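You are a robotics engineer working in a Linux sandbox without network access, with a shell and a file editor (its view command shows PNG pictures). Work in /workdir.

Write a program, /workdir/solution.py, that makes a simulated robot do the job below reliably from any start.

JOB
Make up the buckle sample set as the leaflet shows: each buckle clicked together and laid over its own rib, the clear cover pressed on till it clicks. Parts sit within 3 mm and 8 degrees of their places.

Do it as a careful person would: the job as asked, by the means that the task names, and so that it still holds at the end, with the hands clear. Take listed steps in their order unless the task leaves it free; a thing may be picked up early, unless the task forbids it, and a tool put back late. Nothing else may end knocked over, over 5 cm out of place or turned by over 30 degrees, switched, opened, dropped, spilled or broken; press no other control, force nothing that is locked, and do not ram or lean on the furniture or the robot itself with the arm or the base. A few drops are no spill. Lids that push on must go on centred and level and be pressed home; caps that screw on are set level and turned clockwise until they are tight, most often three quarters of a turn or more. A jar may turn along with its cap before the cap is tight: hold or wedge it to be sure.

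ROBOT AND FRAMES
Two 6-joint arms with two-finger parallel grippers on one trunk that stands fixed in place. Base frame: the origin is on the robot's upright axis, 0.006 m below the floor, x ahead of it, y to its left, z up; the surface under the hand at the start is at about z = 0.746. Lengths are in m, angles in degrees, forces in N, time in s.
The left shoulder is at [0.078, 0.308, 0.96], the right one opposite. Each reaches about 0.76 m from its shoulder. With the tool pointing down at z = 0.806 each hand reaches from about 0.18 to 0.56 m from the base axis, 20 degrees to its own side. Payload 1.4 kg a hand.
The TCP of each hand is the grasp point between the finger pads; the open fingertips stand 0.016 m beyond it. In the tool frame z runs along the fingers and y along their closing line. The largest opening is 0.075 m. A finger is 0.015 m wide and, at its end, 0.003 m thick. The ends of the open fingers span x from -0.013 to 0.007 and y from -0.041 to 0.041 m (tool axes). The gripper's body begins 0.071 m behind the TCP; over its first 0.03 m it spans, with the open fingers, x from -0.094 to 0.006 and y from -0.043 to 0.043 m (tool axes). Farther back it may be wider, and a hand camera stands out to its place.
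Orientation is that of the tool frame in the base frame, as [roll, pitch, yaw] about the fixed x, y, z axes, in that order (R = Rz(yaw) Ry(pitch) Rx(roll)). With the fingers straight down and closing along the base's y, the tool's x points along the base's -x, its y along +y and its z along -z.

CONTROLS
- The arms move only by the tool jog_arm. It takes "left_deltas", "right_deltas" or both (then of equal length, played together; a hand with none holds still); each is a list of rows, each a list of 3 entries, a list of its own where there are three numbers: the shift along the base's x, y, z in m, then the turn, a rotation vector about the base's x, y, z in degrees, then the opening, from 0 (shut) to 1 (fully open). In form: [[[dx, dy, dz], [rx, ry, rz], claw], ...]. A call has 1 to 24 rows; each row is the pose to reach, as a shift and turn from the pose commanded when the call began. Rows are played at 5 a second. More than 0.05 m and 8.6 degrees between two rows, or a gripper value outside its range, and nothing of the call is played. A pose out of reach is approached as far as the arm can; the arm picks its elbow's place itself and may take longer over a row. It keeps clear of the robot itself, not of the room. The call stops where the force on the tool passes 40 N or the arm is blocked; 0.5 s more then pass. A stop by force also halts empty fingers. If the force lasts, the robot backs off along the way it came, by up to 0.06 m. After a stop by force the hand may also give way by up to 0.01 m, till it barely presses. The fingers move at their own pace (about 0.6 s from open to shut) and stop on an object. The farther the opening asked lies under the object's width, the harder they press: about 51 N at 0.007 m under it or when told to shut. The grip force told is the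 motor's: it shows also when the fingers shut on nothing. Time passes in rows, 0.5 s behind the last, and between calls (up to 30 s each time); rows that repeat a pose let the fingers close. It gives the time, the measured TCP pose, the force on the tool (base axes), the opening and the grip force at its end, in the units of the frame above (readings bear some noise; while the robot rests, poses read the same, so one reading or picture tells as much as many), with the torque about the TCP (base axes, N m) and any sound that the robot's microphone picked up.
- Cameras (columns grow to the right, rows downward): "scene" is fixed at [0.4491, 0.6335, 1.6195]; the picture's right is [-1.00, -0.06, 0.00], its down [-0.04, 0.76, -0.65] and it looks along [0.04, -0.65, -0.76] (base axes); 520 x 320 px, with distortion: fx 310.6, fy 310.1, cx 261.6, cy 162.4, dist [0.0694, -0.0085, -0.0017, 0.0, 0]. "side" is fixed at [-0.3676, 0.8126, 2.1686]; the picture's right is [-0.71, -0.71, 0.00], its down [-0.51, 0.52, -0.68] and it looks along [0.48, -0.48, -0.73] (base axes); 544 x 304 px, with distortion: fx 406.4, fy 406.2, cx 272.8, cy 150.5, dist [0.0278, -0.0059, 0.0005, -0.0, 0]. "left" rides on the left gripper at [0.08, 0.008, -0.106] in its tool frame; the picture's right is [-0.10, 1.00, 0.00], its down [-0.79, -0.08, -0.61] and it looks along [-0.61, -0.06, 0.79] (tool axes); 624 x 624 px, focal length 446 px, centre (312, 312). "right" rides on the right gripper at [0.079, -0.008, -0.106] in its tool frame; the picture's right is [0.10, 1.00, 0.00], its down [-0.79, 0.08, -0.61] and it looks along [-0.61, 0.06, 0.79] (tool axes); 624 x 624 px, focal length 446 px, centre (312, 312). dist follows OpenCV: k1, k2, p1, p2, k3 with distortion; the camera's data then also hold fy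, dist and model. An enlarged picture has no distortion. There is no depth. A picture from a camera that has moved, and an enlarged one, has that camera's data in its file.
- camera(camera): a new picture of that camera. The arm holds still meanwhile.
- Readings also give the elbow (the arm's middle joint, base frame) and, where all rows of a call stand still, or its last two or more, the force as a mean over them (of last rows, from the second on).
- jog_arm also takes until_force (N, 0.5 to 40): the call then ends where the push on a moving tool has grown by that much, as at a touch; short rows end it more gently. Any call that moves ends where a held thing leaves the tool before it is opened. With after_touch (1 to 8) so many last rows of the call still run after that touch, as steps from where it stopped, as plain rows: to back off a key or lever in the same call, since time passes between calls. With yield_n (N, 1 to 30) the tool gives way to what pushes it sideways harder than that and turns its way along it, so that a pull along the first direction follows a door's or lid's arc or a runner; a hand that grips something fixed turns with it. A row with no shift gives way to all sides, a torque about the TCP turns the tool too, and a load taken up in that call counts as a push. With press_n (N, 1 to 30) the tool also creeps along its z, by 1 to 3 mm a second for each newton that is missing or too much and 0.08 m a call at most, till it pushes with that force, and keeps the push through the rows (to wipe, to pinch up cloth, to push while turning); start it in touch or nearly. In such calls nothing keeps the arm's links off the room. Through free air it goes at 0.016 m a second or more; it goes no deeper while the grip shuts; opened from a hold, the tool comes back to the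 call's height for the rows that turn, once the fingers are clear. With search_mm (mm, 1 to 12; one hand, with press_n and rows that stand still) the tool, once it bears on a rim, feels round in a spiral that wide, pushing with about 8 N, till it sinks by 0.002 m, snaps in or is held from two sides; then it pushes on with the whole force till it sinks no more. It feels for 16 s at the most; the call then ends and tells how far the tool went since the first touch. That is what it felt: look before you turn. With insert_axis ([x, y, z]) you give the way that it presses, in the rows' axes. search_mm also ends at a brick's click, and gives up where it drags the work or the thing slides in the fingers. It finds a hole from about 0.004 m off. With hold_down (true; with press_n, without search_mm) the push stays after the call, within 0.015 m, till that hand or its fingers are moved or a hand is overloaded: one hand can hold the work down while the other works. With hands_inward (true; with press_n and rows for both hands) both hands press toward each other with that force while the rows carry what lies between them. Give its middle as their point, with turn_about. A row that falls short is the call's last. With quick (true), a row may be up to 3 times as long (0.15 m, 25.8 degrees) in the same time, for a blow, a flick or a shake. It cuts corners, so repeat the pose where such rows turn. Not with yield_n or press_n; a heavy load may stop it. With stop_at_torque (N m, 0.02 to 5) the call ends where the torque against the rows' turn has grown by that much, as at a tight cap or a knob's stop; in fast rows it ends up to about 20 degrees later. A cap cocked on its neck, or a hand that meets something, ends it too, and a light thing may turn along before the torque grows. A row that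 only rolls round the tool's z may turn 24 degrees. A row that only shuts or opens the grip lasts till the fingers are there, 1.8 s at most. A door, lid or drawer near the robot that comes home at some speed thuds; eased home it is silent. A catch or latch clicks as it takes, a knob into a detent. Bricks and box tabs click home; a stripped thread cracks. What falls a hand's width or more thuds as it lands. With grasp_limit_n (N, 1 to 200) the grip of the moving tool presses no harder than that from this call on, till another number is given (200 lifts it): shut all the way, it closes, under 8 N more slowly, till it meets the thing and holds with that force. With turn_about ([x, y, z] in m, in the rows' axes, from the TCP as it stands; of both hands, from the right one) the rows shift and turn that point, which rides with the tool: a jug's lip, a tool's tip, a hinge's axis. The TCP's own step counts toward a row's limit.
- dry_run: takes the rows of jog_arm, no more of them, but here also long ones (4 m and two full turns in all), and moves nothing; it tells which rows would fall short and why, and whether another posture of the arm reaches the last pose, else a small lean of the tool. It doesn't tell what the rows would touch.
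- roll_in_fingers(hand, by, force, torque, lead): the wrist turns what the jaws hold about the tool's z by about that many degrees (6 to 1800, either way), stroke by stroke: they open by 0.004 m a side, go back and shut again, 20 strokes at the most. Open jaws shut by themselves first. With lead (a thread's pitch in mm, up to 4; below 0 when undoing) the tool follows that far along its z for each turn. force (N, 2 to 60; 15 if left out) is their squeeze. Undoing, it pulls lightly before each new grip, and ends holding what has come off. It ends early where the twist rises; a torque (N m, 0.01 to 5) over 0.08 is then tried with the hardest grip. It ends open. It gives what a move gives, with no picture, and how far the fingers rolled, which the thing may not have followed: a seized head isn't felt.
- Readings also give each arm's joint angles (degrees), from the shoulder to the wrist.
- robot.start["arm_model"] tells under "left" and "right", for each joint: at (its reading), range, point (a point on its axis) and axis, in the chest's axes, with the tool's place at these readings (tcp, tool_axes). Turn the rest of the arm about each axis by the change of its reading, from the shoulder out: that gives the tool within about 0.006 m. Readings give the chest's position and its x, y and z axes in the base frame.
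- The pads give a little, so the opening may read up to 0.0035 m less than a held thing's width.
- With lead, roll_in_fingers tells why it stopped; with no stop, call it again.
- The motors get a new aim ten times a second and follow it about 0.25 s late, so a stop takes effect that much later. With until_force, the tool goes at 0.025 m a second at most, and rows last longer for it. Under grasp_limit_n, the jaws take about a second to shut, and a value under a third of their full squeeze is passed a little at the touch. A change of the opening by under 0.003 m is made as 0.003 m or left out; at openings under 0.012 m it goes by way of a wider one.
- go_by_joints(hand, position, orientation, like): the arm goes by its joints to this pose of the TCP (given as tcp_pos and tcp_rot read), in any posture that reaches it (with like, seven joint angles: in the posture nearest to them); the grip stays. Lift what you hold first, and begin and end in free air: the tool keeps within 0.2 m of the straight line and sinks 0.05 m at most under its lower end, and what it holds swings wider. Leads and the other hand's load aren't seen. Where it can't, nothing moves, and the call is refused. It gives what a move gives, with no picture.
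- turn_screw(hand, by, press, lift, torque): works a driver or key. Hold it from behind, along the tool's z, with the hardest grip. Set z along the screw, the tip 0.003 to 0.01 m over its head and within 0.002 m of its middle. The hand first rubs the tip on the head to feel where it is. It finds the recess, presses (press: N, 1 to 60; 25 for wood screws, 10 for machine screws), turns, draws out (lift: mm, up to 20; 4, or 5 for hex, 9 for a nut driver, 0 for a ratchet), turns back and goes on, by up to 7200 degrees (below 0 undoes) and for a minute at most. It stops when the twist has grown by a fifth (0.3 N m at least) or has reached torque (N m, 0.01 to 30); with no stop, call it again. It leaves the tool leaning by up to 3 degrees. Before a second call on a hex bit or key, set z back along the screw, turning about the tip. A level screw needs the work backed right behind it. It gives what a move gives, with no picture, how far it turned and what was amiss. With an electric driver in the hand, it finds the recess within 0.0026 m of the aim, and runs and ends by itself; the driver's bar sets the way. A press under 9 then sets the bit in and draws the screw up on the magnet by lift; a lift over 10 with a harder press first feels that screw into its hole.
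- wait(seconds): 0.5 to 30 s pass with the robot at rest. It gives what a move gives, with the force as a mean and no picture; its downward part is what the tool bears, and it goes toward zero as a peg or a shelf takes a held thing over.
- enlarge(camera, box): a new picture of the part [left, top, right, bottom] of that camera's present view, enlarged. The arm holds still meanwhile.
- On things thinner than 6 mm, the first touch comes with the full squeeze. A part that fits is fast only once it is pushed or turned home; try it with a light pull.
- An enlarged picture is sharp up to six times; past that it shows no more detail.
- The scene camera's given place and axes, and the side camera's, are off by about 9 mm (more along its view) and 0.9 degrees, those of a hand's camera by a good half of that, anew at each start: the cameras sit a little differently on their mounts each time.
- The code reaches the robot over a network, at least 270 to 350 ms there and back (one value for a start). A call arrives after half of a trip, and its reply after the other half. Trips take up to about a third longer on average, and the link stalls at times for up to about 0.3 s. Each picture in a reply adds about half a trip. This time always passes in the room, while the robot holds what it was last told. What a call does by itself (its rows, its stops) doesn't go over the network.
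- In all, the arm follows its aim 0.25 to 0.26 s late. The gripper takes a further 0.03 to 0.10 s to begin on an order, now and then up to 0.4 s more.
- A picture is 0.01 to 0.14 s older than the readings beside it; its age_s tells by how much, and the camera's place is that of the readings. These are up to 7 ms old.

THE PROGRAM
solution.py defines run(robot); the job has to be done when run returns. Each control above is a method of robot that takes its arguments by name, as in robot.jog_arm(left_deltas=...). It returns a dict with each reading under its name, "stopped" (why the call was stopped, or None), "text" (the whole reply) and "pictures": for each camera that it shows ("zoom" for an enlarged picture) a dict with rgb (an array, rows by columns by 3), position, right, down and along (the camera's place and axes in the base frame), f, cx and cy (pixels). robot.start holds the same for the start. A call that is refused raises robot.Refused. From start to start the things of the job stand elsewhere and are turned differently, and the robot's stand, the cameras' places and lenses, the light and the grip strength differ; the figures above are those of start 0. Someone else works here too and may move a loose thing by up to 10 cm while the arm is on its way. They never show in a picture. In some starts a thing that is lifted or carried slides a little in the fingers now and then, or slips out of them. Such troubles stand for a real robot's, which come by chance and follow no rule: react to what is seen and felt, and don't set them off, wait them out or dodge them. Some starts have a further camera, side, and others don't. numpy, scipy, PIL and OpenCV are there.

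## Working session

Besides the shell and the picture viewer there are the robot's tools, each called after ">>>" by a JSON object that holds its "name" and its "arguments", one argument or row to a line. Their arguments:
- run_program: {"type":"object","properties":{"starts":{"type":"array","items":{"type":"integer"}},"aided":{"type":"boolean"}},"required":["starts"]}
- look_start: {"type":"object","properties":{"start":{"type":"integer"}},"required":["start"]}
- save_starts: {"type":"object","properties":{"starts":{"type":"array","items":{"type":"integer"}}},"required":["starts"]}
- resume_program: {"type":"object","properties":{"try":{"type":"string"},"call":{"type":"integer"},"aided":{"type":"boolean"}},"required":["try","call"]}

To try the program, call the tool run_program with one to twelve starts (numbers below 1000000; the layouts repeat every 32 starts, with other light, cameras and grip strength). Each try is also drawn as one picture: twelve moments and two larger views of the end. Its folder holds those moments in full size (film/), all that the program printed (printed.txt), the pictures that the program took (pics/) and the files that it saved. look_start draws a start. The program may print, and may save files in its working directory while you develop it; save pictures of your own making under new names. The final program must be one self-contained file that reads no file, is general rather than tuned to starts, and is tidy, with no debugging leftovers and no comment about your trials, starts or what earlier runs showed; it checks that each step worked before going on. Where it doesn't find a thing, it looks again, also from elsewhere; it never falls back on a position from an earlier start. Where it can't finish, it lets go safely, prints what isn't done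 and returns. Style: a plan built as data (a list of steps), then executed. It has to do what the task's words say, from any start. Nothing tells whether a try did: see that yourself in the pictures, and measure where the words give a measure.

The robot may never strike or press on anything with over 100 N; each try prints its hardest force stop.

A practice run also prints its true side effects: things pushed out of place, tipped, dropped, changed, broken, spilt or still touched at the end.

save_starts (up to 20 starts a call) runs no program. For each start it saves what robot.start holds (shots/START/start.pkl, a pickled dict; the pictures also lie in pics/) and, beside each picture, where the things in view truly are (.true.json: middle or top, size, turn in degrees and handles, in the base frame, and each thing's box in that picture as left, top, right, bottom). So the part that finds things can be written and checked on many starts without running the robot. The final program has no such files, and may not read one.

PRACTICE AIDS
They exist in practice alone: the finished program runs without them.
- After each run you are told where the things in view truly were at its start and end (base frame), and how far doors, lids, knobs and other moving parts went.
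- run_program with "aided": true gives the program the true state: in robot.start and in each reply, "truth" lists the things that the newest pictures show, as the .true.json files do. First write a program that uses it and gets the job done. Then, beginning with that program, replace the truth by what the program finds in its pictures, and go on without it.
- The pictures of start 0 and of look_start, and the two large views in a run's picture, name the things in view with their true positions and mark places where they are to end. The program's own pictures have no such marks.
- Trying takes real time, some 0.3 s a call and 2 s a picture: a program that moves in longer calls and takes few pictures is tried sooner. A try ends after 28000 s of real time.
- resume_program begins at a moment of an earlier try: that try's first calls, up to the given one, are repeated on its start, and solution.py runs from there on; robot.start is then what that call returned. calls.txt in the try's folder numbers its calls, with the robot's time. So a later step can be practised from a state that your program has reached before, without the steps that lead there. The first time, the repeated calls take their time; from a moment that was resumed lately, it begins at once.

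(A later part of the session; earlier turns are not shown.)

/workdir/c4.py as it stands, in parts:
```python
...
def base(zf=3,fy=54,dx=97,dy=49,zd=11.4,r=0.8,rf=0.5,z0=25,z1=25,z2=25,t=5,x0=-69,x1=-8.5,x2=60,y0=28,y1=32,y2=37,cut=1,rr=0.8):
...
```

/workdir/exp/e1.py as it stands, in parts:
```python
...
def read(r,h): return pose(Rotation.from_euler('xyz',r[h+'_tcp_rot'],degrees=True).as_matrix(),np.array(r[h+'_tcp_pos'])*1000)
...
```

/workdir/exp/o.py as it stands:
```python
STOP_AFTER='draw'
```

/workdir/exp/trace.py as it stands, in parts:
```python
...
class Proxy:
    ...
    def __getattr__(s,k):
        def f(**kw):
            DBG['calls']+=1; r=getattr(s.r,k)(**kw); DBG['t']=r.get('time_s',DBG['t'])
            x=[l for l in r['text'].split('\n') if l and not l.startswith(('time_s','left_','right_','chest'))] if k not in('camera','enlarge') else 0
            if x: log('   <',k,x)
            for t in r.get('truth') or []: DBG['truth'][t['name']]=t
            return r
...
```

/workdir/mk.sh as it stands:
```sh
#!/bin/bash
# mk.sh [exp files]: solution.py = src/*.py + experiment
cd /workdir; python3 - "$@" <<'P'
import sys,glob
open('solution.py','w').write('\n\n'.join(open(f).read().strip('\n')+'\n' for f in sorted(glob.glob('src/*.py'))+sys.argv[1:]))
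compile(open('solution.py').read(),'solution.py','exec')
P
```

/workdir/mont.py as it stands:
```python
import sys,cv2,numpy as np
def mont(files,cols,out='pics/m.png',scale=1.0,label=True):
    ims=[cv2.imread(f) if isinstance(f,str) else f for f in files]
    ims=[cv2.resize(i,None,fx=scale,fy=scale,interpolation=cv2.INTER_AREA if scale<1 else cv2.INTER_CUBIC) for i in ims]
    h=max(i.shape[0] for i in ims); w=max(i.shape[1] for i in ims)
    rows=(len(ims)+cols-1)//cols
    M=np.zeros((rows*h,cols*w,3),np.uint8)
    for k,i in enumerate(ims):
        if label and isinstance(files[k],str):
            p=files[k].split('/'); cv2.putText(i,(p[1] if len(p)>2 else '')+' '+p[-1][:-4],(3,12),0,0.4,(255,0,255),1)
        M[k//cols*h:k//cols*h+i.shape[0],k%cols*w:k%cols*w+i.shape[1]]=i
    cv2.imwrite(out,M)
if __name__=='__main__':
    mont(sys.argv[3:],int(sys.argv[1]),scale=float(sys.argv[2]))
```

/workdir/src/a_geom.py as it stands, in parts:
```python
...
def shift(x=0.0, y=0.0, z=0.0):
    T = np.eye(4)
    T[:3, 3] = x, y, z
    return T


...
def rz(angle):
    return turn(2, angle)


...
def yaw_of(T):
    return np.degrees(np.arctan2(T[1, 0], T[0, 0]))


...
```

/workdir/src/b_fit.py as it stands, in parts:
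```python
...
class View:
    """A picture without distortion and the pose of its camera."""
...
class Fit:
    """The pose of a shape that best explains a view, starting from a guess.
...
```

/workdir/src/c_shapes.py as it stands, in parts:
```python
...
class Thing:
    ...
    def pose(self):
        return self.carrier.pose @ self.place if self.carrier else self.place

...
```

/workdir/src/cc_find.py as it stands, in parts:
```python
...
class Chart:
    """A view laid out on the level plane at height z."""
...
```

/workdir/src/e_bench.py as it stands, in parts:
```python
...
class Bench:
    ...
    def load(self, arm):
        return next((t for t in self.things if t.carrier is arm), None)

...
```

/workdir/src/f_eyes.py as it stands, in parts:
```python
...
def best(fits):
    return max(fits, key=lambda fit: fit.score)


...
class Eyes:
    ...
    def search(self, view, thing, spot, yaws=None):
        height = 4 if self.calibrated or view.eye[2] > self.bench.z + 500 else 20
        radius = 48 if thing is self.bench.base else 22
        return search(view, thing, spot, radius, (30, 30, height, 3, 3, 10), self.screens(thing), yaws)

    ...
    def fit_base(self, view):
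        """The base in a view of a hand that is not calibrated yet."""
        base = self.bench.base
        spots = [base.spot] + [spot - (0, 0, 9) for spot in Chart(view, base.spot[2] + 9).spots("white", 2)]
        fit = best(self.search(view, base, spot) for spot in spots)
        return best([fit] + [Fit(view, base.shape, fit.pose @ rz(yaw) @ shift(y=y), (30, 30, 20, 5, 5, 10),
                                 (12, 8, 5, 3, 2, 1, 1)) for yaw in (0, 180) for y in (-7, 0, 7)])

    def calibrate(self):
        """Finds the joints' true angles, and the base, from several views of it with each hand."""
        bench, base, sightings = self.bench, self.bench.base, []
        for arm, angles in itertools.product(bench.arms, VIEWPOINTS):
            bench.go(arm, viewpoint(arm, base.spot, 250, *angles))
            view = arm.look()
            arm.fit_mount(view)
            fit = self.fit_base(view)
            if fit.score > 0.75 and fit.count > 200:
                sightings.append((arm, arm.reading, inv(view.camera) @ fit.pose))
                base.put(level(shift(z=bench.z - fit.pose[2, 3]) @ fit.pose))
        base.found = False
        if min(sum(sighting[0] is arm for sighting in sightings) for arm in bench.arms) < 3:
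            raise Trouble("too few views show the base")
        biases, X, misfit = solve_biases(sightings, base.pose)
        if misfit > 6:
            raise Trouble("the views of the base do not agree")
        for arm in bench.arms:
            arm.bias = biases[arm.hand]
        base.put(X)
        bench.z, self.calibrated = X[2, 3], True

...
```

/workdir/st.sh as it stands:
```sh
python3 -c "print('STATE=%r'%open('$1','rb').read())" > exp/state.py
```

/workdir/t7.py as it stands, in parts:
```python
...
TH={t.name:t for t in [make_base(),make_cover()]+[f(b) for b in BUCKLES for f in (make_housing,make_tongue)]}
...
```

>>> {"name": "run_program", "arguments": {
  "starts": [0,3]
}}

```text
start 0: the program ran to its end; ended at 144 s after 53 calls; force stops 0; side effects: none; picture: runs/022_start0/film.png
truly, at the start (base frame, m): grey sample base middle [0.484, -0.043, 0.759], turned -61.0 degrees; red buckle housing middle [0.555, 0.142, 0.752], turned -71.0 degrees; green buckle housing middle [0.391, 0.226, 0.753], turned -90.0 degrees; black buckle housing middle [0.598, 0.319, 0.754], turned -51.0 degrees; red buckle tongue middle [0.55, -0.213, 0.752], turned -88.0 degrees; green buckle tongue middle [0.428, -0.211, 0.753], turned -105.0 degrees; black buckle tongue middle [0.677, -0.417, 0.754], turned -101.0 degrees; clear sample cover middle [0.657, -0.024, 0.77], turned -83.0 degrees
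truly, at the end (base frame, m): grey sample base middle [0.334, 0.022, 0.759], turned -103.0 degrees; red buckle housing middle [0.555, 0.142, 0.752], turned -71.0 degrees; green buckle housing middle [0.391, 0.226, 0.753], turned -90.0 degrees; black buckle housing middle [0.598, 0.319, 0.754], turned -51.0 degrees; red buckle tongue middle [0.55, -0.213, 0.752], turned -88.0 degrees; green buckle tongue middle [0.428, -0.211, 0.753], turned -105.0 degrees; black buckle tongue middle [0.677, -0.417, 0.754], turned -101.0 degrees; clear sample cover middle [0.657, -0.024, 0.77], turned -83.0 degrees
  747.] 0.45 201
[ 36   94]     search v019 green tongue [ 430. -216.  747.] 0.93 285
[ 37   94]     search v020 black housing [ 682. -420.  747.] 0.45 207
[ 37   94]     search v020 black tongue [ 682. -420.  747.] 0.87 322
[ 38   94]     search v021 black housing [606. 316. 747.] 0.79 233
[ 38   94]     search v021 black tongue [606. 316. 747.] 0.28 353
[ 39   94]     search v022 cover [666. -28. 747.] 0.87 320
[ 39   94]   spot v022 missing []
[ 39   94]     base [491.8 -52.2   0.  -62.2   0. ]
[ 39   94]     red housing [561.1 132.2  -1.8 -71.3   1.9]
[ 39   94]     green housing [396.  214.4  -2.4 -89.9   1.8]
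[ 39   94]     black housing [602.  308.9  -3.5 -51.1   2.8]
[ 39   94]     red tongue [ 559.9 -222.6   -1.   -86.7    1.1]
[ 39   94]     green tongue [ 437.7 -222.1   -1.1 -104.6    1.1]
[ 39   94]     black tongue [ 688.7 -425.3   -0.6 -100.6    0.5]
[ 39   94]     cover [664.7 -34.   -2.4  97.7   0.4]
[ 39   94] STEP draw the base near cpu 26
[ 39   94]   choose base ('right', 'yaw', 90, 'x', -9, 'tilt', 16, 55.3, None)
[ 40  112]    < jog_arm ["right joints allow a turn about the tool's z of: [120.0, -120.0]"]
[ 41  114]    < jog_arm ["right joints allow a turn about the tool's z of: [120.0, -120.0]"]
[ 42  114]   locate r base v023 base:0.86/301 [493.8 -52.2   1.2 -62.3   0.1]
[ 43  117]    < jog_arm ["right joints allow a turn about the tool's z of: [120.0, -120.0]"]
[ 44  120]    < jog_arm ["right joints allow a turn about the tool's z of: [120.0, -120.0]"]
[ 45  122]    < jog_arm ["right joints allow a turn about the tool's z of: [120.0, -120.0]"]
[ 46  125]    < jog_arm ["right joints allow a turn about the tool's z of: [120.0, -120.0]"]
[ 47  127]    < jog_arm ["right joints allow a turn about the tool's z of: [120.0, -120.0]"]
[ 48  129]    < jog_arm ["right joints allow a turn about the tool's z of: [120.0, -120.0]"]
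[ 48  129]   land [-1.79  3.5   1.49] [ 0.44 -0.34 -0.3 ] F [-0.4 -0.6  0.1]
[ 49  131]    < jog_arm ["right joints allow a turn about the tool's z of: [120.0, -120.0]"]
[ 49  131]    grip 31.1
[ 49  131]   take width 31.1 31.3
[ 50  136]    < jog_arm ["right joints allow a turn about the tool's z of: [60.0, -180.0]"]
[ 51  139]    < jog_arm ["right joints allow a turn about the tool's z of: [60.0, -180.0]"]
[ 52  141]    < jog_arm ["right joints allow a turn about the tool's z of: [60.0, -180.0]"]
[ 53  144]    < jog_arm ["right joints allow a turn about the tool's z of: [60.0, -180.0]"]
[ 53  144] END real 132 cpu 26

start 3: the program ran to its end; ended at 140 s after 52 calls; force stops 0; side effects: none; picture: runs/022_start3/film.png
truly, at the start (base frame, m): grey sample base middle [0.377, -0.016, 0.753], turned -72.0 degrees; red buckle housing middle [0.519, 0.075, 0.746], turned -77.0 degrees; green buckle housing middle [0.459, 0.184, 0.747], turned -124.0 degrees; black buckle housing middle [0.668, 0.236, 0.748], turned -76.0 degrees; red buckle tongue middle [0.454, -0.382, 0.746], turned -84.0 degrees; green buckle tongue middle [0.401, -0.271, 0.747], turned -98.0 degrees; black buckle tongue middle [0.654, -0.427, 0.748], turned -98.0 degrees; clear sample cover middle [0.66, 0.012, 0.764], turned -100.0 degrees
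truly, at the end (base frame, m): grey sample base middle [0.353, 0.021, 0.753], turned -104.0 degrees; red buckle housing middle [0.519, 0.075, 0.746], turned -77.0 degrees; green buckle housing middle [0.459, 0.184, 0.747], turned -124.0 degrees; black buckle housing middle [0.668, 0.236, 0.748], turned -76.0 degrees; red buckle tongue middle [0.454, -0.382, 0.746], turned -84.0 degrees; green buckle tongue middle [0.401, -0.271, 0.747], turned -98.0 degrees; black buckle tongue middle [0.654, -0.427, 0.748], turned -98.0 degrees; clear sample cover middle [0.66, 0.012, 0.764], turned -100.0 degrees
v019 green housing [458. 180. 737.] 0.8 197
[ 35   94]     search v019 green tongue [458. 180. 737.] 0.23 294
[ 36   94]     search v020 black housing [ 650. -424.  737.] 0.38 233
[ 36   94]     search v020 black tongue [ 650. -424.  737.] 0.88 324
[ 37   94]     search v021 black housing [666. 232. 737.] 0.86 233
[ 37   94]     search v021 black tongue [666. 232. 737.] 0.24 341
[ 38   94]     search v022 cover [654.   8. 737.] 0.8 320
[ 38   94]   spot v022 missing []
[ 38   94]     base [371.9 -18.4   0.  -72.5   0. ]
[ 38   94]     red housing [514.   69.6  -2.7 -77.7   2.1]
[ 38   94]     green housing [ 456.   178.3   -2.7 -124.6    0.4]
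[ 38   94]     black housing [663.5 230.4  -2.  -75.1   2.4]
[ 38   94]     red tongue [ 445.7 -385.    -0.9  -85.1    2. ]
[ 38   94]     green tongue [ 394.2 -274.    -1.1  -98.2    1. ]
[ 38   94]     black tongue [ 643.9 -429.4   -1.4  -98.2    1.2]
[ 38   94]     cover [654.2   6.8  -2.3  79.5   1.3]
[ 38   94] STEP draw the base near cpu 28
[ 38   94]   choose base ('left', 'yaw', 0, 'x', -9, 'tilt', 0, 28.7, None)
[ 39  111]    < jog_arm ["left joints allow a turn about the tool's z of: [90.0, -150.0]"]
[ 40  112]    < jog_arm ["left joints allow a turn about the tool's z of: [90.0, -150.0]"]
[ 41  112]   locate l base v023 base:0.91/397 [372.4 -19.2  -0.4 -72.4   0.2]
[ 42  115]    < jog_arm ["left joints allow a turn about the tool's z of: [90.0, -150.0]"]
[ 43  117]    < jog_arm ["left joints allow a turn about the tool's z of: [90.0, -150.0]"]
[ 44  119]    < jog_arm ["left joints allow a turn about the tool's z of: [90.0, -150.0]"]
[ 45  122]    < jog_arm ["left joints allow a turn about the tool's z of: [90.0, -150.0]"]
[ 46  124]    < jog_arm ["left joints allow a turn about the tool's z of: [90.0, -150.0]"]
[ 47  126]    < jog_arm ["left joints allow a turn about the tool's z of: [90.0, -150.0]"]
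[ 47  126]   land [ 2.08 -2.25  1.48] [ 0.01 -0.56 -0.13] F [ 2.1 -1.9 -0.9]
[ 48  128]    < jog_arm ["left joints allow a turn about the tool's z of: [90.0, -150.0]"]
[ 48  128]    grip 4.4
[ 48  128]   take width 4.4 4.7
[ 49  132]    < jog_arm ["left joints allow a turn about the tool's z of: [60.0, -180.0]"]
[ 50  135]    < jog_arm ["left joints allow a turn about the tool's z of: [60.0, -180.0]"]
[ 51  137]    < jog_arm ["left joints allow a turn about the tool's z of: [60.0, -180.0]"]
[ 52  140]    < jog_arm ["left joints allow a turn about the tool's z of: [60.0, -180.0]"]
[ 52  140] END real 133 cpu 29
```

```bash
cd /workdir
sed -i "s/l.startswith(('time_s','left_','right_','chest'))/l.startswith(('time_s','left_','right_','chest','left joints','right joints'))/" exp/trace.py
python3 - <<'E'
s=open('/workdir/src/f_eyes.py').read()
a=s.index("        spots = [base.spot] +"); b=s.index("    def calibrate")
s=s[:a]+'''        fits = [self.search(view, base, base.spot, yaw_of(base.pose) + np.arange(-12, 13, 3))]
        if fits[0].score < 0.65:
            spots = Chart(view, self.bench.z + 9).spots("white", 2)
            fits += [self.search(view, base, spot - (0, 0, 9)) for spot in spots]
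        return best(fits + [Fit(view, base.shape, best(fits).pose @ rz(yaw) @ shift(y=y),
                                (30, 30, 20, 5, 5, 10), (12, 8, 5, 3, 2, 1, 1))
                            for yaw in (0, 180) for y in (-7, 0, 7)])

'''+s[b:]
open('/workdir/src/f_eyes.py','w').write(s)
E
head -32 runs/022_start0/printed.txt | grep -v "joints allow"; echo "" > exp/o.py; ./mk.sh exp/o.py exp/trace.py
```

```text
[  0    0] STEP find the base cpu 0
[  6    9]     search v002 base [486. -36. 744.] 0.96 624
[  6    9]   spot v002 missing []
[  6    9]     base [489.6 -42.   -1.4 -60.6   0.7]
[  6    9] STEP calibrate the arms cpu 1
[  9   20]   fit_base v003 base:0.88/600 [485. -29. 744.   1.   3. -60.]
[ 11   28]   fit_base v004 base:1.00/450 [488. -29. 748.   1.   3. -60.]
[ 13   36]   fit_base v005 base:0.82/557 [481. -36. 740.  -1.   4. -60.]
[ 15   44]   fit_base v006 base:1.00/526 [483. -32. 744.   0.   3. -60.]
[ 19   60]   fit_base v007 base:0.97/471 [480. -40. 744.  -1.  -0. -56.]
[ 21   67]   fit_base v008 base:0.97/549 [479. -41. 745.   0.  -1. -56.]
[ 23   74]   fit_base v009 base:0.98/419 [485. -38. 747.  -3.  -1. -57.]
[ 25   83]   fit_base v010 base:0.95/487 [483. -36. 745.  -2.  -1. -56.]
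[ 25   83]   biases {'left': array([-1.28,  0.28, -0.32, -3.03,  0.04,  1.02]), 'right': array([-2.19, -0.91,  1.45, -1.5 ,  0.4 ,  4.44])} [491.79 -52.2  746.65   0.     0.   -62.25] misfit 1.6 [np.float64(0.98), np.float64(0.97)]
[ 25   83] STEP map the table cpu 21
[ 31   94]   cameras [array([ 0.55, -0.08,  0.  ]), array([ 0.07, -0.01,  0.  ])]
[ 31   94] STEP find the parts cpu 22
```

>>> {"name": "run_program", "arguments": {
  "starts": [0,3]
}}

```text
start 0: the program ran to its end; ended at 303 s after 130 calls; force stops 0; side effects: none; picture: runs/023_start0/film.png
truly, at the start (base frame, m): grey sample base middle [0.484, -0.043, 0.759], turned -61.0 degrees; red buckle housing middle [0.555, 0.142, 0.752], turned -71.0 degrees; green buckle housing middle [0.391, 0.226, 0.753], turned -90.0 degrees; black buckle housing middle [0.598, 0.319, 0.754], turned -51.0 degrees; red buckle tongue middle [0.55, -0.213, 0.752], turned -88.0 degrees; green buckle tongue middle [0.428, -0.211, 0.753], turned -105.0 degrees; black buckle tongue middle [0.677, -0.417, 0.754], turned -101.0 degrees; clear sample cover middle [0.657, -0.024, 0.77], turned -83.0 degrees
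truly, at the end (base frame, m): grey sample base middle [0.331, 0.025, 0.759], turned -103.0 degrees; red buckle housing middle [0.362, 0.089, 0.764], turned -103.0 degrees; green buckle housing middle [0.391, 0.226, 0.753], turned -90.0 degrees; black buckle housing middle [0.598, 0.319, 0.754], turned -51.0 degrees; red buckle tongue middle [0.55, -0.213, 0.752], turned -88.0 degrees; green buckle tongue middle [0.428, -0.211, 0.753], turned -105.0 degrees; black buckle tongue middle [0.677, -0.417, 0.754], turned -101.0 degrees; clear sample cover middle [0.657, -0.024, 0.77], turned -83.0 degrees
27]   locate l red housing v037 red housing:0.99/163 [ 466.5   92.7    0.5 -104.2    0.7]
[100  239]   land [0.97 0.65 0.83] [ 0.28 -0.02 -0.27] F [ 2.4 -1.   0. ]
[101  241]    grip 33.3
[101  241]   take width 33.3 34
[103  246]   watch v038 red housing:0.99/133 base:0.98/267 seat[ 2.    5.15 21.35  0.86 -0.41  0.63] B [ 341.8   17.7   -1.1 -104.4    1.1]
[107  254]   watch v039 red housing:1.00/133 base:0.98/263 seat[ 1.74  5.34 21.46  0.81 -0.23  0.43] B [ 342.1   17.8   -1.1 -104.4    0.9]
[109  257]   watch v040 red housing:0.99/133 base:0.99/258 seat[ 2.04  6.32 21.16  0.97 -0.31  0.45] B [ 341.8   17.8   -1.  -104.4    0.9]
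[112  262]   watch v041 red housing:0.99/133 base:0.99/268 seat[ 2.02  5.92 21.4   0.79 -0.63 -0.43] B [ 341.9   17.9   -1.2 -104.4    0.9]
[114  266]   watch v042 red housing:0.83/133 base:1.00/267 seat[-0.85  0.28  2.01 -2.74  0.46 -1.06] B [ 337.6   19.7   -1.2 -103.7    0.8]
[118  274]   locate l red housing v043 base:0.96/281 red housing:0.87/162 seat[-0.89  0.5   0.15 -0.43  0.22 -0.85]
[118  274] STEP lay the green housing over its rib cpu 17
[118  274]   choose green housing ('left', 'yaw', 90, 'x', 0, 'tilt', 0, 65, None)
[120  278]   locate l green housing v044 green housing:1.00/185 [402.6 220.   -3.6 -91.    1. ]
[120  278]   choose green housing None
lay the green housing over its rib: there is no way to take the green housing
[122  284] STEP lay the green housing over its rib cpu 17
[122  284]   choose green housing None
lay the green housing over its rib: there is no way to take the green housing
[124  288] STEP lay the green housing over its rib cpu 17
[124  288]   choose green housing None
lay the green housing over its rib: there is no way to take the green housing
[126  293] STEP lay the green housing over its rib cpu 17
[126  293]   choose green housing None
lay the green housing over its rib: there is no way to take the green housing
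[128  298] STEP lay the green housing over its rib cpu 17
[128  298]   choose green housing None
lay the green housing over its rib: there is no way to take the green housing
Not done: lay the green housing over its rib; lay the black housing over its rib; line up the red tongue; push the red tongue in; click the red buckle shut; line up the green tongue; push the green tongue in; click the green buckle shut; line up the black tongue; push the black tongue in; click the black buckle shut; lay the cover on; press the cover home; take the hands away
[130  303] END real 291 cpu 17

start 3: the program ran to its end; ended at 687 s after 294 calls; force stops 0; side effects: buckle small socket is still touched; buckle small plug is still touched; picture: runs/023_start3/film.png
truly, at the start (base frame, m): grey sample base middle [0.377, -0.016, 0.753], turned -72.0 degrees; red buckle housing middle [0.519, 0.075, 0.746], turned -77.0 degrees; green buckle housing middle [0.459, 0.184, 0.747], turned -124.0 degrees; black buckle housing middle [0.668, 0.236, 0.748], turned -76.0 degrees; red buckle tongue middle [0.454, -0.382, 0.746], turned -84.0 degrees; green buckle tongue middle [0.401, -0.271, 0.747], turned -98.0 degrees; black buckle tongue middle [0.654, -0.427, 0.748], turned -98.0 degrees; clear sample cover middle [0.66, 0.012, 0.764], turned -100.0 degrees
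truly, at the end (base frame, m): grey sample base middle [0.342, 0.022, 0.753], turned -103.0 degrees; red buckle housing middle [0.303, 0.1, 0.765], turned -101.0 degrees; green buckle housing middle [0.361, 0.025, 0.759], turned -103.0 degrees; black buckle housing middle [0.348, -0.043, 0.76], turned -102.0 degrees; red buckle tongue middle [0.281, 0.103, 0.775], turned -100.0 degrees; green buckle tongue middle [0.401, -0.271, 0.747], turned -98.0 degrees; black buckle tongue middle [0.654, -0.427, 0.748], turned -98.0 degrees; clear sample cover middle [0.66, 0.012, 0.764], turned -100.0 degrees
  20.    5.02 -0.64  0.83] B [ 334.5   21.     0.2 -104.1    0.3]
[249  570]   watch v059 red tongue:0.64/103 base:0.84/90 seat[ 1.45  3.59 14.31  6.57 -0.36  0.08] B [ 334.2   20.9    0.3 -104.     0.3]
[260  598]   watch v060 red tongue:0.76/75 base:0.76/113 seat[ 3.64 11.35 11.73  8.37 -2.64 -0.13] B [ 334.1   21.4    0.2 -104.     0.3]
[271  625]   watch v061 red tongue:0.70/73 base:0.89/129 seat[ 4.09 12.4  23.67  7.44 -2.19 -0.08] B [ 334.4   21.4    0.2 -104.     0.3]
[282  653]   watch v062 red tongue:0.73/71 base:0.77/116 seat[ 2.42  9.09 25.12 23.33 -1.47  0.02] B [ 333.5   21.9    0.  -103.9    0.2]
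[293  684]   watch v063 red tongue:0.37/120 seat[  2.16 -22.81  18.07  -8.79  -0.32   2.07] B [ 333.5   21.9    0.  -103.9    0.2]
line up the red tongue: the red tongue is not held as it was
[294  687]    grip 33.3
Traceback (most recent call last):
  File "solution.py", line 1475, in run
    step.action()
    ~~~~~~~~~~~^^
  File "solution.py", line 1572, in f
    log('STEP',step.title,'cpu',round(time.process_time())); save(job); step.action()
                                                                        ~~~~~~~~~~~^^
  File "solution.py", line 1340, in lay_tongue
    self.lay(self.bench.tongues[b], 0, 7, (0.7, 0.7, 1, 1.5, 1.5, 1.2))
    ~~~~~~~~^^^^^^^^^^^^^^^^^^^^^^^^^^^^^^^^^^^^^^^^^^^^^^^^^^^^^^^^^^^
  File "solution.py", line 1323, in lay
    self.watch(arm)
    ~~~~~~~~~~^^^^^
  File "solution.py", line 1533, in f
    try: r=old(s,*a,**k); return r
           ~~~^^^^^^^^^^
  File "solution.py", line 1309, in watch
    self.eyes.check_load(view, arm)
    ~~~~~~~~~~~~~~~~~~~~^^^^^^^^^^^
  File "solution.py", line 1129, in check_load
    raise Trouble(f"the {thing.name} is not held as it was")
<run_path>.Trouble: the red tongue is not held as it was

During handling of the above exception, another exception occurred:

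Traceback (most recent call last):
  File "solution.py", line 1585, in run
    try: _run(p)
         ~~~~^^^
  File "solution.py", line 1478, in run
    job.recover()
    ~~~~~~~~~~~^^
  File "solution.py", line 1423, in recover
    self.hands.set_down(thing, next(
                               ~~~~^
StopIteration
[294  687] END real 830 cpu 32
```

```bash
cd /workdir; sed -n '/STEP lay the red h/,/not held/p' runs/023_start3/printed.txt | grep -v "   grip" | cut -c1-150; python3 mont.py 4 0.75 runs/023_start3/v0{27,28,54,55,56,57,58,60}.jpg
```

```text
[ 49  115] STEP lay the red housing over its rib cpu 11
[ 49  115]   choose red housing ('left', 'yaw', 90, 'x', 0, 'tilt', 12, 58, None)
[ 52  123]   locate l red housing v024 red housing:0.98/161 [516.7  70.2  -2.4 -77.1   0.5]
[ 55  132]   land [-1.23  1.29  1.16] [-0.21  0.02  0.26] F [-0.5 -0.3 -1. ]
[ 56  134]   take width 33.3 34
[ 58  139]   watch v025 red housing:1.00/126 base:0.98/171 seat[ 3.05  6.34 21.54  1.75 -0.58  1.34] B [ 348.3   17.5   -1.1 -104.3    0.3]
[ 62  146]   watch v026 red housing:1.00/126 base:0.99/175 seat[ 2.6   5.93 21.75  1.6  -0.55  0.49] B [ 348.9   17.8   -1.3 -104.2    0.4]
[ 64  149]   watch v027 red housing:0.99/126 base:1.00/175 seat[ 2.32  6.4  22.03  1.68 -0.44  0.15] B [ 349.1   17.8   -1.6 -104.2    0.4]
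[ 66  154]   watch v028 red housing:0.83/126 base:0.93/182 seat[-0.76  0.58  1.02 -1.59  0.65 -1.3 ] B [ 345.1   19.6   -1.9 -102.8    0.5]
[ 70  161]   locate l red housing v029 base:1.00/216 red housing:0.87/160 seat[-0.71  0.41  0.47 -0.95  0.32 -1.17]
[ 70  161] STEP lay the green housing over its rib cpu 12
[ 70  161]   choose green housing ('left', 'yaw', 90, 'x', 0, 'tilt', 0, 65, None)
[ 72  165]   locate l green housing v030 green housing:0.96/171 [ 457.8  180.1   -2.7 -124.9    0.5]
[ 76  176]   land [-1.   -0.23  0.47] [-0.13  0.25  0.12] F [ 0.   0.1 -1.2]
[ 77  178]   take width 40.0 41
[ 79  183]   watch v031 green housing:1.00/155 base:0.88/272 seat[ 2.01  6.62 23.75  1.4  -1.11  0.05] B [ 344.6   19.4   -0.9 -103.     0.4]
[ 82  188]   watch v032 green housing:1.00/155 base:0.90/272 seat[ 2.94  6.19 23.79  1.51 -1.37  0.44] B [ 345.    19.4   -0.6 -102.8    0.5]
[ 84  192]   watch v033 green housing:0.79/155 base:0.86/147 seat[-0.22 -0.15  1.13 -1.63  0.18 -0.14] B [ 339.7   22.7   -0.9 -102.2    0.4]
[ 88  200]   locate l green housing v034 base:0.93/271 green housing:0.73/179 seat[-0.8  -0.5   2.19  0.95  1.9   0.43]
[ 88  200] STEP lay the black housing over its rib cpu 15
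[ 88  200]   choose black housing ('left', 'yaw', 90, 'x', 0, 'tilt', 38, 73, array([ 416.,  -25., -102.]))
[ 90  207]   locate l black housing v035 black housing:1.00/188 [668.6 230.   -1.9 -75.6   0.6]
[ 93  216]   land [-2.06  1.65 -1.17] [-0.31  0.19  0.05] F [ 1.1 -1.   0.4]
[ 94  218]   take width 48.1 49
[ 99  233]   choose black housing ('right', 'yaw', 90, 'x', 0, 'tilt', 0, 73, None)
[103  246]   locate r black housing v036 black housing:0.96/198 [ 440.6  -25.6   -2.3 -100.8    0.6]
[107  257]   land [-2.51 -1.38  0.37] [ 0.22  0.27 -0.11] F [ 1.2  0.  -0.2]
[108  259]   take width 48.1 49
[110  264]   watch v037 black housing:0.98/177 base:0.96/81 seat[-4.2   1.77 25.97  0.37  2.01 -0.62] B [ 339.7   22.    -0.4 -102.     0.4]
[115  273]   watch v038 black housing:0.98/177 base:0.91/87 seat[-4.73  4.81 24.6   1.02  2.14 -0.72] B [ 339.5   22.    -0.1 -102.     0.3]
[117  278]   watch v039 black housing:0.81/176 base:0.95/65 seat[ 1.04 -0.58  0.94 -1.5  -0.65  0.8 ] B [ 335.9   18.    -0.1 -103.5    0.2]
[121  286]   locate r black housing v040 base:0.97/92 black housing:0.79/205 seat[ 1.09  0.29  0.08 -0.88 -0.09  0.84]
[121  286] STEP line up the red tongue cpu 17
[121  286]   choose red tongue ('right', 'yaw', 90, 'x', 0, 'tilt', 0, 58, None)
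[123  292]   locate r red tongue v041 red tongue:0.86/241 [ 444.6 -387.6   -1.1  -84.8    0.6]
[128  305]   land [-0.76  1.87 -1.03] [ 0.07  0.39 -0.46] F [ 0.2 -0.1  0.3]
[129  307]   take width 33.3 34
[132  315]   watch v042 red tongue:0.96/111 base:0.74/125 seat[-3.5   2.17 14.56  0.56  0.92 -0.43] B [ 335.4   20.1    0.5 -103.5    0.3]
[137  325]   watch v043 red tongue:0.96/116 base:0.89/123 seat[-5.77  2.04 13.71  0.46  1.25 -0.06] B [ 335.6   20.2    1.  -103.5    0.4]
[139  329]   watch v044 red tongue:0.83/154 base:0.65/109 seat[-0.32 -0.24  1.91 -0.03  0.04  0.14] B [ 335.    19.3    0.6 -103.7    0. ]
[143  337]   locate r red tongue v045 base:0.97/160 red tongue:0.81/225 seat[-0.46  0.02 -1.58 -0.25 -0.15 -1.97]
[143  337] STEP push the red tongue in cpu 20
[146  345]   locate r red tongue v046 base:0.97/59 red tongue:0.94/232 seat[-0.98 -1.69 -0.62  0.21 -0.67 -2.11]
[148  351]   land [-0.46 -0.74  0.68] [-0.14  0.11 -0.02] F [-0.1 -1.1 -0.1]
[157  376]   locate l red tongue v047 base:0.98/339 red tongue:0.93/123 seat[ 1.79 23.52 -2.08  0.28 -0.2  -1.33]
[157  376] STEP line up the red tongue cpu 21
[157  376]   choose red tongue ('left', 'yaw', 90, 'x', 0, 'tilt', 0, 58, None)
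[159  383]   locate l red tongue v048 base:0.99/239 red tongue:1.00/104 seat[-0.04 25.73 -1.88  0.36  0.11 -1.49]
[161  389]   land [-1.05  0.43  0.58] [0.03 0.26 0.19] F [ 0.5 -0.8 -0.3]
[162  391]   take width 33.3 34
[164  394]   watch v049 red tongue:0.85/60 base:0.86/145 seat[ 1.11 14.06 11.27  1.68 -0.65 -0.1 ] B [ 335.4   20.6    0.6 -103.6    0. ]
[175  417]   watch v050 red tongue:0.91/74 base:0.85/150 seat[ 3.58  9.72  5.26 -4.19 -0.71 -0.36] B [ 334.9   20.8    0.6 -103.6    0.1]
[186  444]   watch v051 red tongue:0.87/62 base:0.77/145 seat[ 1.63  5.46  8.44 -0.29 -0.41 -0.14] B [ 335.3   20.3    1.1 -103.4    0.1]
[197  466]   watch v052 red tongue:0.87/76 base:0.79/145 seat[ 2.3   5.32  8.35 -0.51 -0.87  0.28] B [ 335.3   20.6    1.  -103.4    0.1]
[208  487]   watch v053 red tongue:0.90/70 base:0.77/144 seat[ 1.98  5.81  7.91 -0.44 -0.86  0.15] B [ 335.    20.7    1.2 -103.5    0.1]
[219  509]   watch v054 red tongue:0.87/77 base:0.92/125 seat[ 1.42  5.09  8.19 -0.21 -0.43 -0.13] B [ 334.8   20.7    1.1 -103.5    0.2]
[230  531]   watch v055 red tongue:0.88/76 base:0.90/126 seat[ 1.77  5.11  8.01 -0.2  -0.86  0.13] B [ 334.8   20.6    1.3 -103.5    0.2]
[237  545]   watch v056 red tongue:0.55/88 base:0.81/100 seat[-0.9   8.48  4.25 10.41  0.2   0.03] B [ 334.1   20.8    1.6 -103.3    0.2]
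[239  548]   watch v057 red tongue:0.85/60 base:0.75/131 seat[ 1.26 12.07 11.81 12.1  -0.21  0.08] B [ 334.2   21.1    1.7 -103.4    0.2]
[242  554]   watch v058 red tongue:0.65/72 base:0.93/126 seat[ 3.16 11.9  20.    5.02 -0.64  0.83] B [ 334.5   21.     0.2 -104.1    0.3]
[249  570]   watch v059 red tongue:0.64/103 base:0.84/90 seat[ 1.45  3.59 14.31  6.57 -0.36  0.08] B [ 334.2   20.9    0.3 -104.     0.3]
[260  598]   watch v060 red tongue:0.76/75 base:0.76/113 seat[ 3.64 11.35 11.73  8.37 -2.64 -0.13] B [ 334.1   21.4    0.2 -104.     0.3]
[271  625]   watch v061 red tongue:0.70/73 base:0.89/129 seat[ 4.09 12.4  23.67  7.44 -2.19 -0.08] B [ 334.4   21.4    0.2 -104.     0.3]
[282  653]   watch v062 red tongue:0.73/71 base:0.77/116 seat[ 2.42  9.09 25.12 23.33 -1.47  0.02] B [ 333.5   21.9    0.  -103.9    0.2]
[293  684]   watch v063 red tongue:0.37/120 seat[  2.16 -22.81  18.07  -8.79  -0.32   2.07] B [ 333.5   21.9    0.  -103.9    0.2]
line up the red tongue: the red tongue is not held as it was
```

View /workdir/pics/m.png

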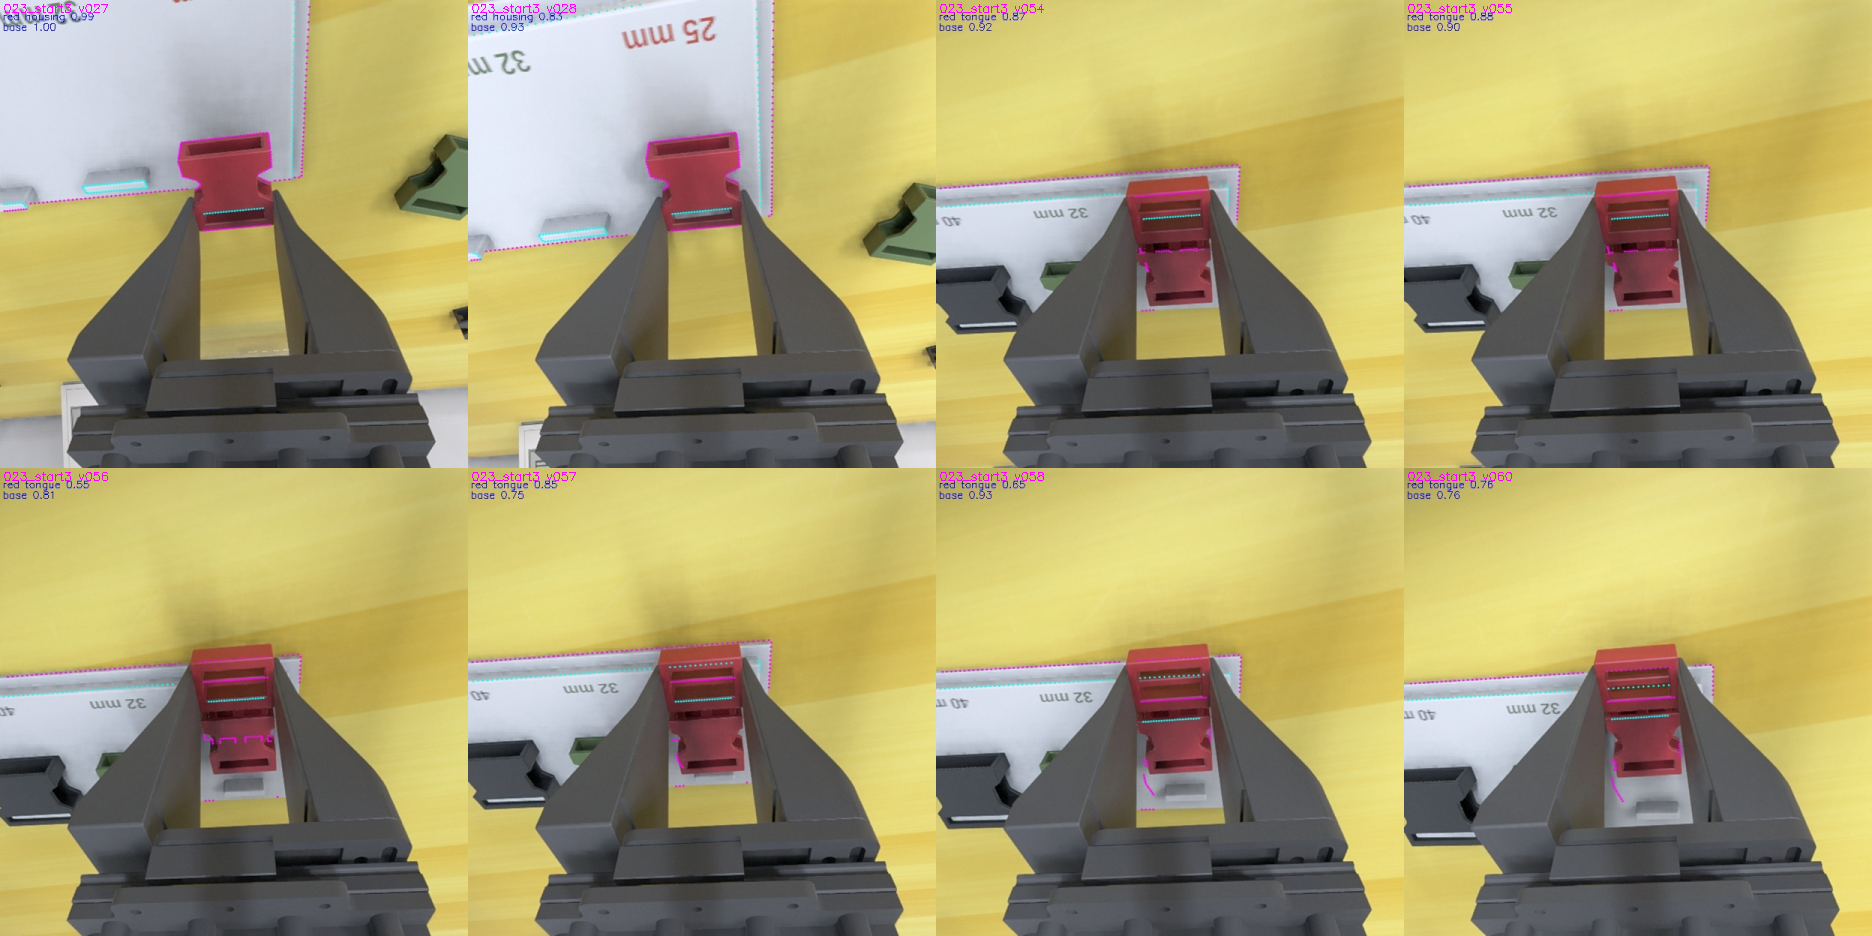

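```bash
cd /workdir && python3 mont.py 4 0.78 runs/023_start3/v0{34,38,40,43,44,45,46,47}.jpg; cat > rv.py <<'E'
from t7 import *
import dev
def rview(f):
    d=pickle.load(open(f,'rb')); v=View(dict(rgb=cv2.imdecode(d['jpg'],1),f=d['f'],cx=d['centre'][0]+.5,cy=d['centre'][1]+.5),d['camera'],d['screens']); return v,d
E
cat > t13.py <<'E'
from rv import *
for f in sorted(glob.glob('runs/023*/v0[234]*.pkl')):
    v,d=rview(f)
    if v.f>500: continue
    for n,X,scr,sc in d['fits']:
        if n=='base' or n not in TH: continue
        S=TH[n].shape; out=''
        for hue in (4,0):
            S.hue=hue; F=Fit(v,S,X,(10,10,8,3,3,10),(1,1,1),scr); out+=f'  hue{hue} z {F.pose[2,3]-d["state"]["z"]:5.1f} sc {F.score:.2f}'
        print(f[9:],f'{n:14s}',d['state']['things'][n][1],out,np.sqrt(np.diag(F.cov))[:3])
E
python3 t13.py | awk 'NR%2==0'
```

```text
start0/v025.pkl red housing    left   hue4 z  35.1 sc 1.00  hue0 z  35.5 sc 1.00 [0.2  0.65 0.7 ]
start0/v027.pkl red housing    left   hue4 z  19.7 sc 1.00  hue0 z  20.0 sc 1.00 [0.2  0.65 0.69]
start0/v029.pkl red housing    left   hue4 z  19.8 sc 1.00  hue0 z  20.2 sc 1.00 [0.2  0.65 0.69]
start0/v031.pkl red housing    left   hue4 z  19.7 sc 1.00  hue0 z  20.1 sc 1.00 [0.19 0.64 0.68]
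start0/v033.pkl red housing    left   hue4 z  32.2 sc 1.00  hue0 z  32.6 sc 1.00 [0.2  0.65 0.7 ]
start0/v035.pkl red housing    left   hue4 z  32.1 sc 1.00  hue0 z  32.4 sc 1.00 [0.2  0.64 0.7 ]
start0/v037.pkl red housing    None   hue4 z   0.7 sc 0.99  hue0 z   0.9 sc 0.98 [0.24 0.35 0.94]
start0/v039.pkl red housing    left   hue4 z  32.3 sc 1.00  hue0 z  32.9 sc 0.99 [0.19 0.37 0.69]
start0/v041.pkl red housing    left   hue4 z  32.1 sc 0.99  hue0 z  32.6 sc 0.99 [0.2  0.38 0.7 ]
start0/v043.pkl red housing    base   hue4 z  10.9 sc 0.87  hue0 z  11.5 sc 0.87 [0.21 0.32 0.8 ]
start3/v024.pkl red housing    None   hue4 z  -2.2 sc 0.97  hue0 z  -2.1 sc 0.97 [0.2  0.58 1.14]
start3/v026.pkl red housing    left   hue4 z  32.3 sc 1.00  hue0 z  32.8 sc 0.99 [0.17 0.44 0.61]
start3/v028.pkl red housing    left   hue4 z  11.1 sc 0.83  hue0 z  11.5 sc 0.83 [0.19 0.46 0.67]
start3/v030.pkl green housing  None   hue4 z  -2.5 sc 0.96  hue0 z  -1.9 sc 0.92 [0.28 0.3  0.95]
start3/v032.pkl green housing  left   hue4 z  34.8 sc 1.00  hue0 z  35.0 sc 1.00 [0.17 0.26 0.56]
start3/v034.pkl green housing  base   hue4 z  12.5 sc 0.66  hue0 z  11.4 sc 0.80 [0.21 0.24 0.74]
start3/v036.pkl black housing  None   hue4 z  -2.0 sc 0.96  hue0 z  -1.0 sc 0.92 [0.22 0.16 0.62]
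start3/v038.pkl black housing  right   hue4 z  35.8 sc 0.98  hue0 z  36.0 sc 1.00 [0.15 0.15 0.42]
start3/v040.pkl black housing  base   hue4 z  11.3 sc 0.78  hue0 z  11.6 sc 0.80 [0.17 0.15 0.53]
start3/v042.pkl red tongue     right   hue4 z  27.1 sc 0.96  hue0 z  27.3 sc 0.96 [0.34 0.47 0.77]
start3/v044.pkl red tongue     right   hue4 z  14.1 sc 0.83  hue0 z  14.3 sc 0.83 [0.2  0.43 0.64]
start3/v046.pkl red tongue     base   hue4 z  11.7 sc 0.90  hue0 z  11.6 sc 0.83 [0.5  0.21 0.69]
start3/v048.pkl red tongue     base   hue4 z   9.8 sc 1.00  hue0 z  10.4 sc 1.00 [0.44 0.46 1.18]
```

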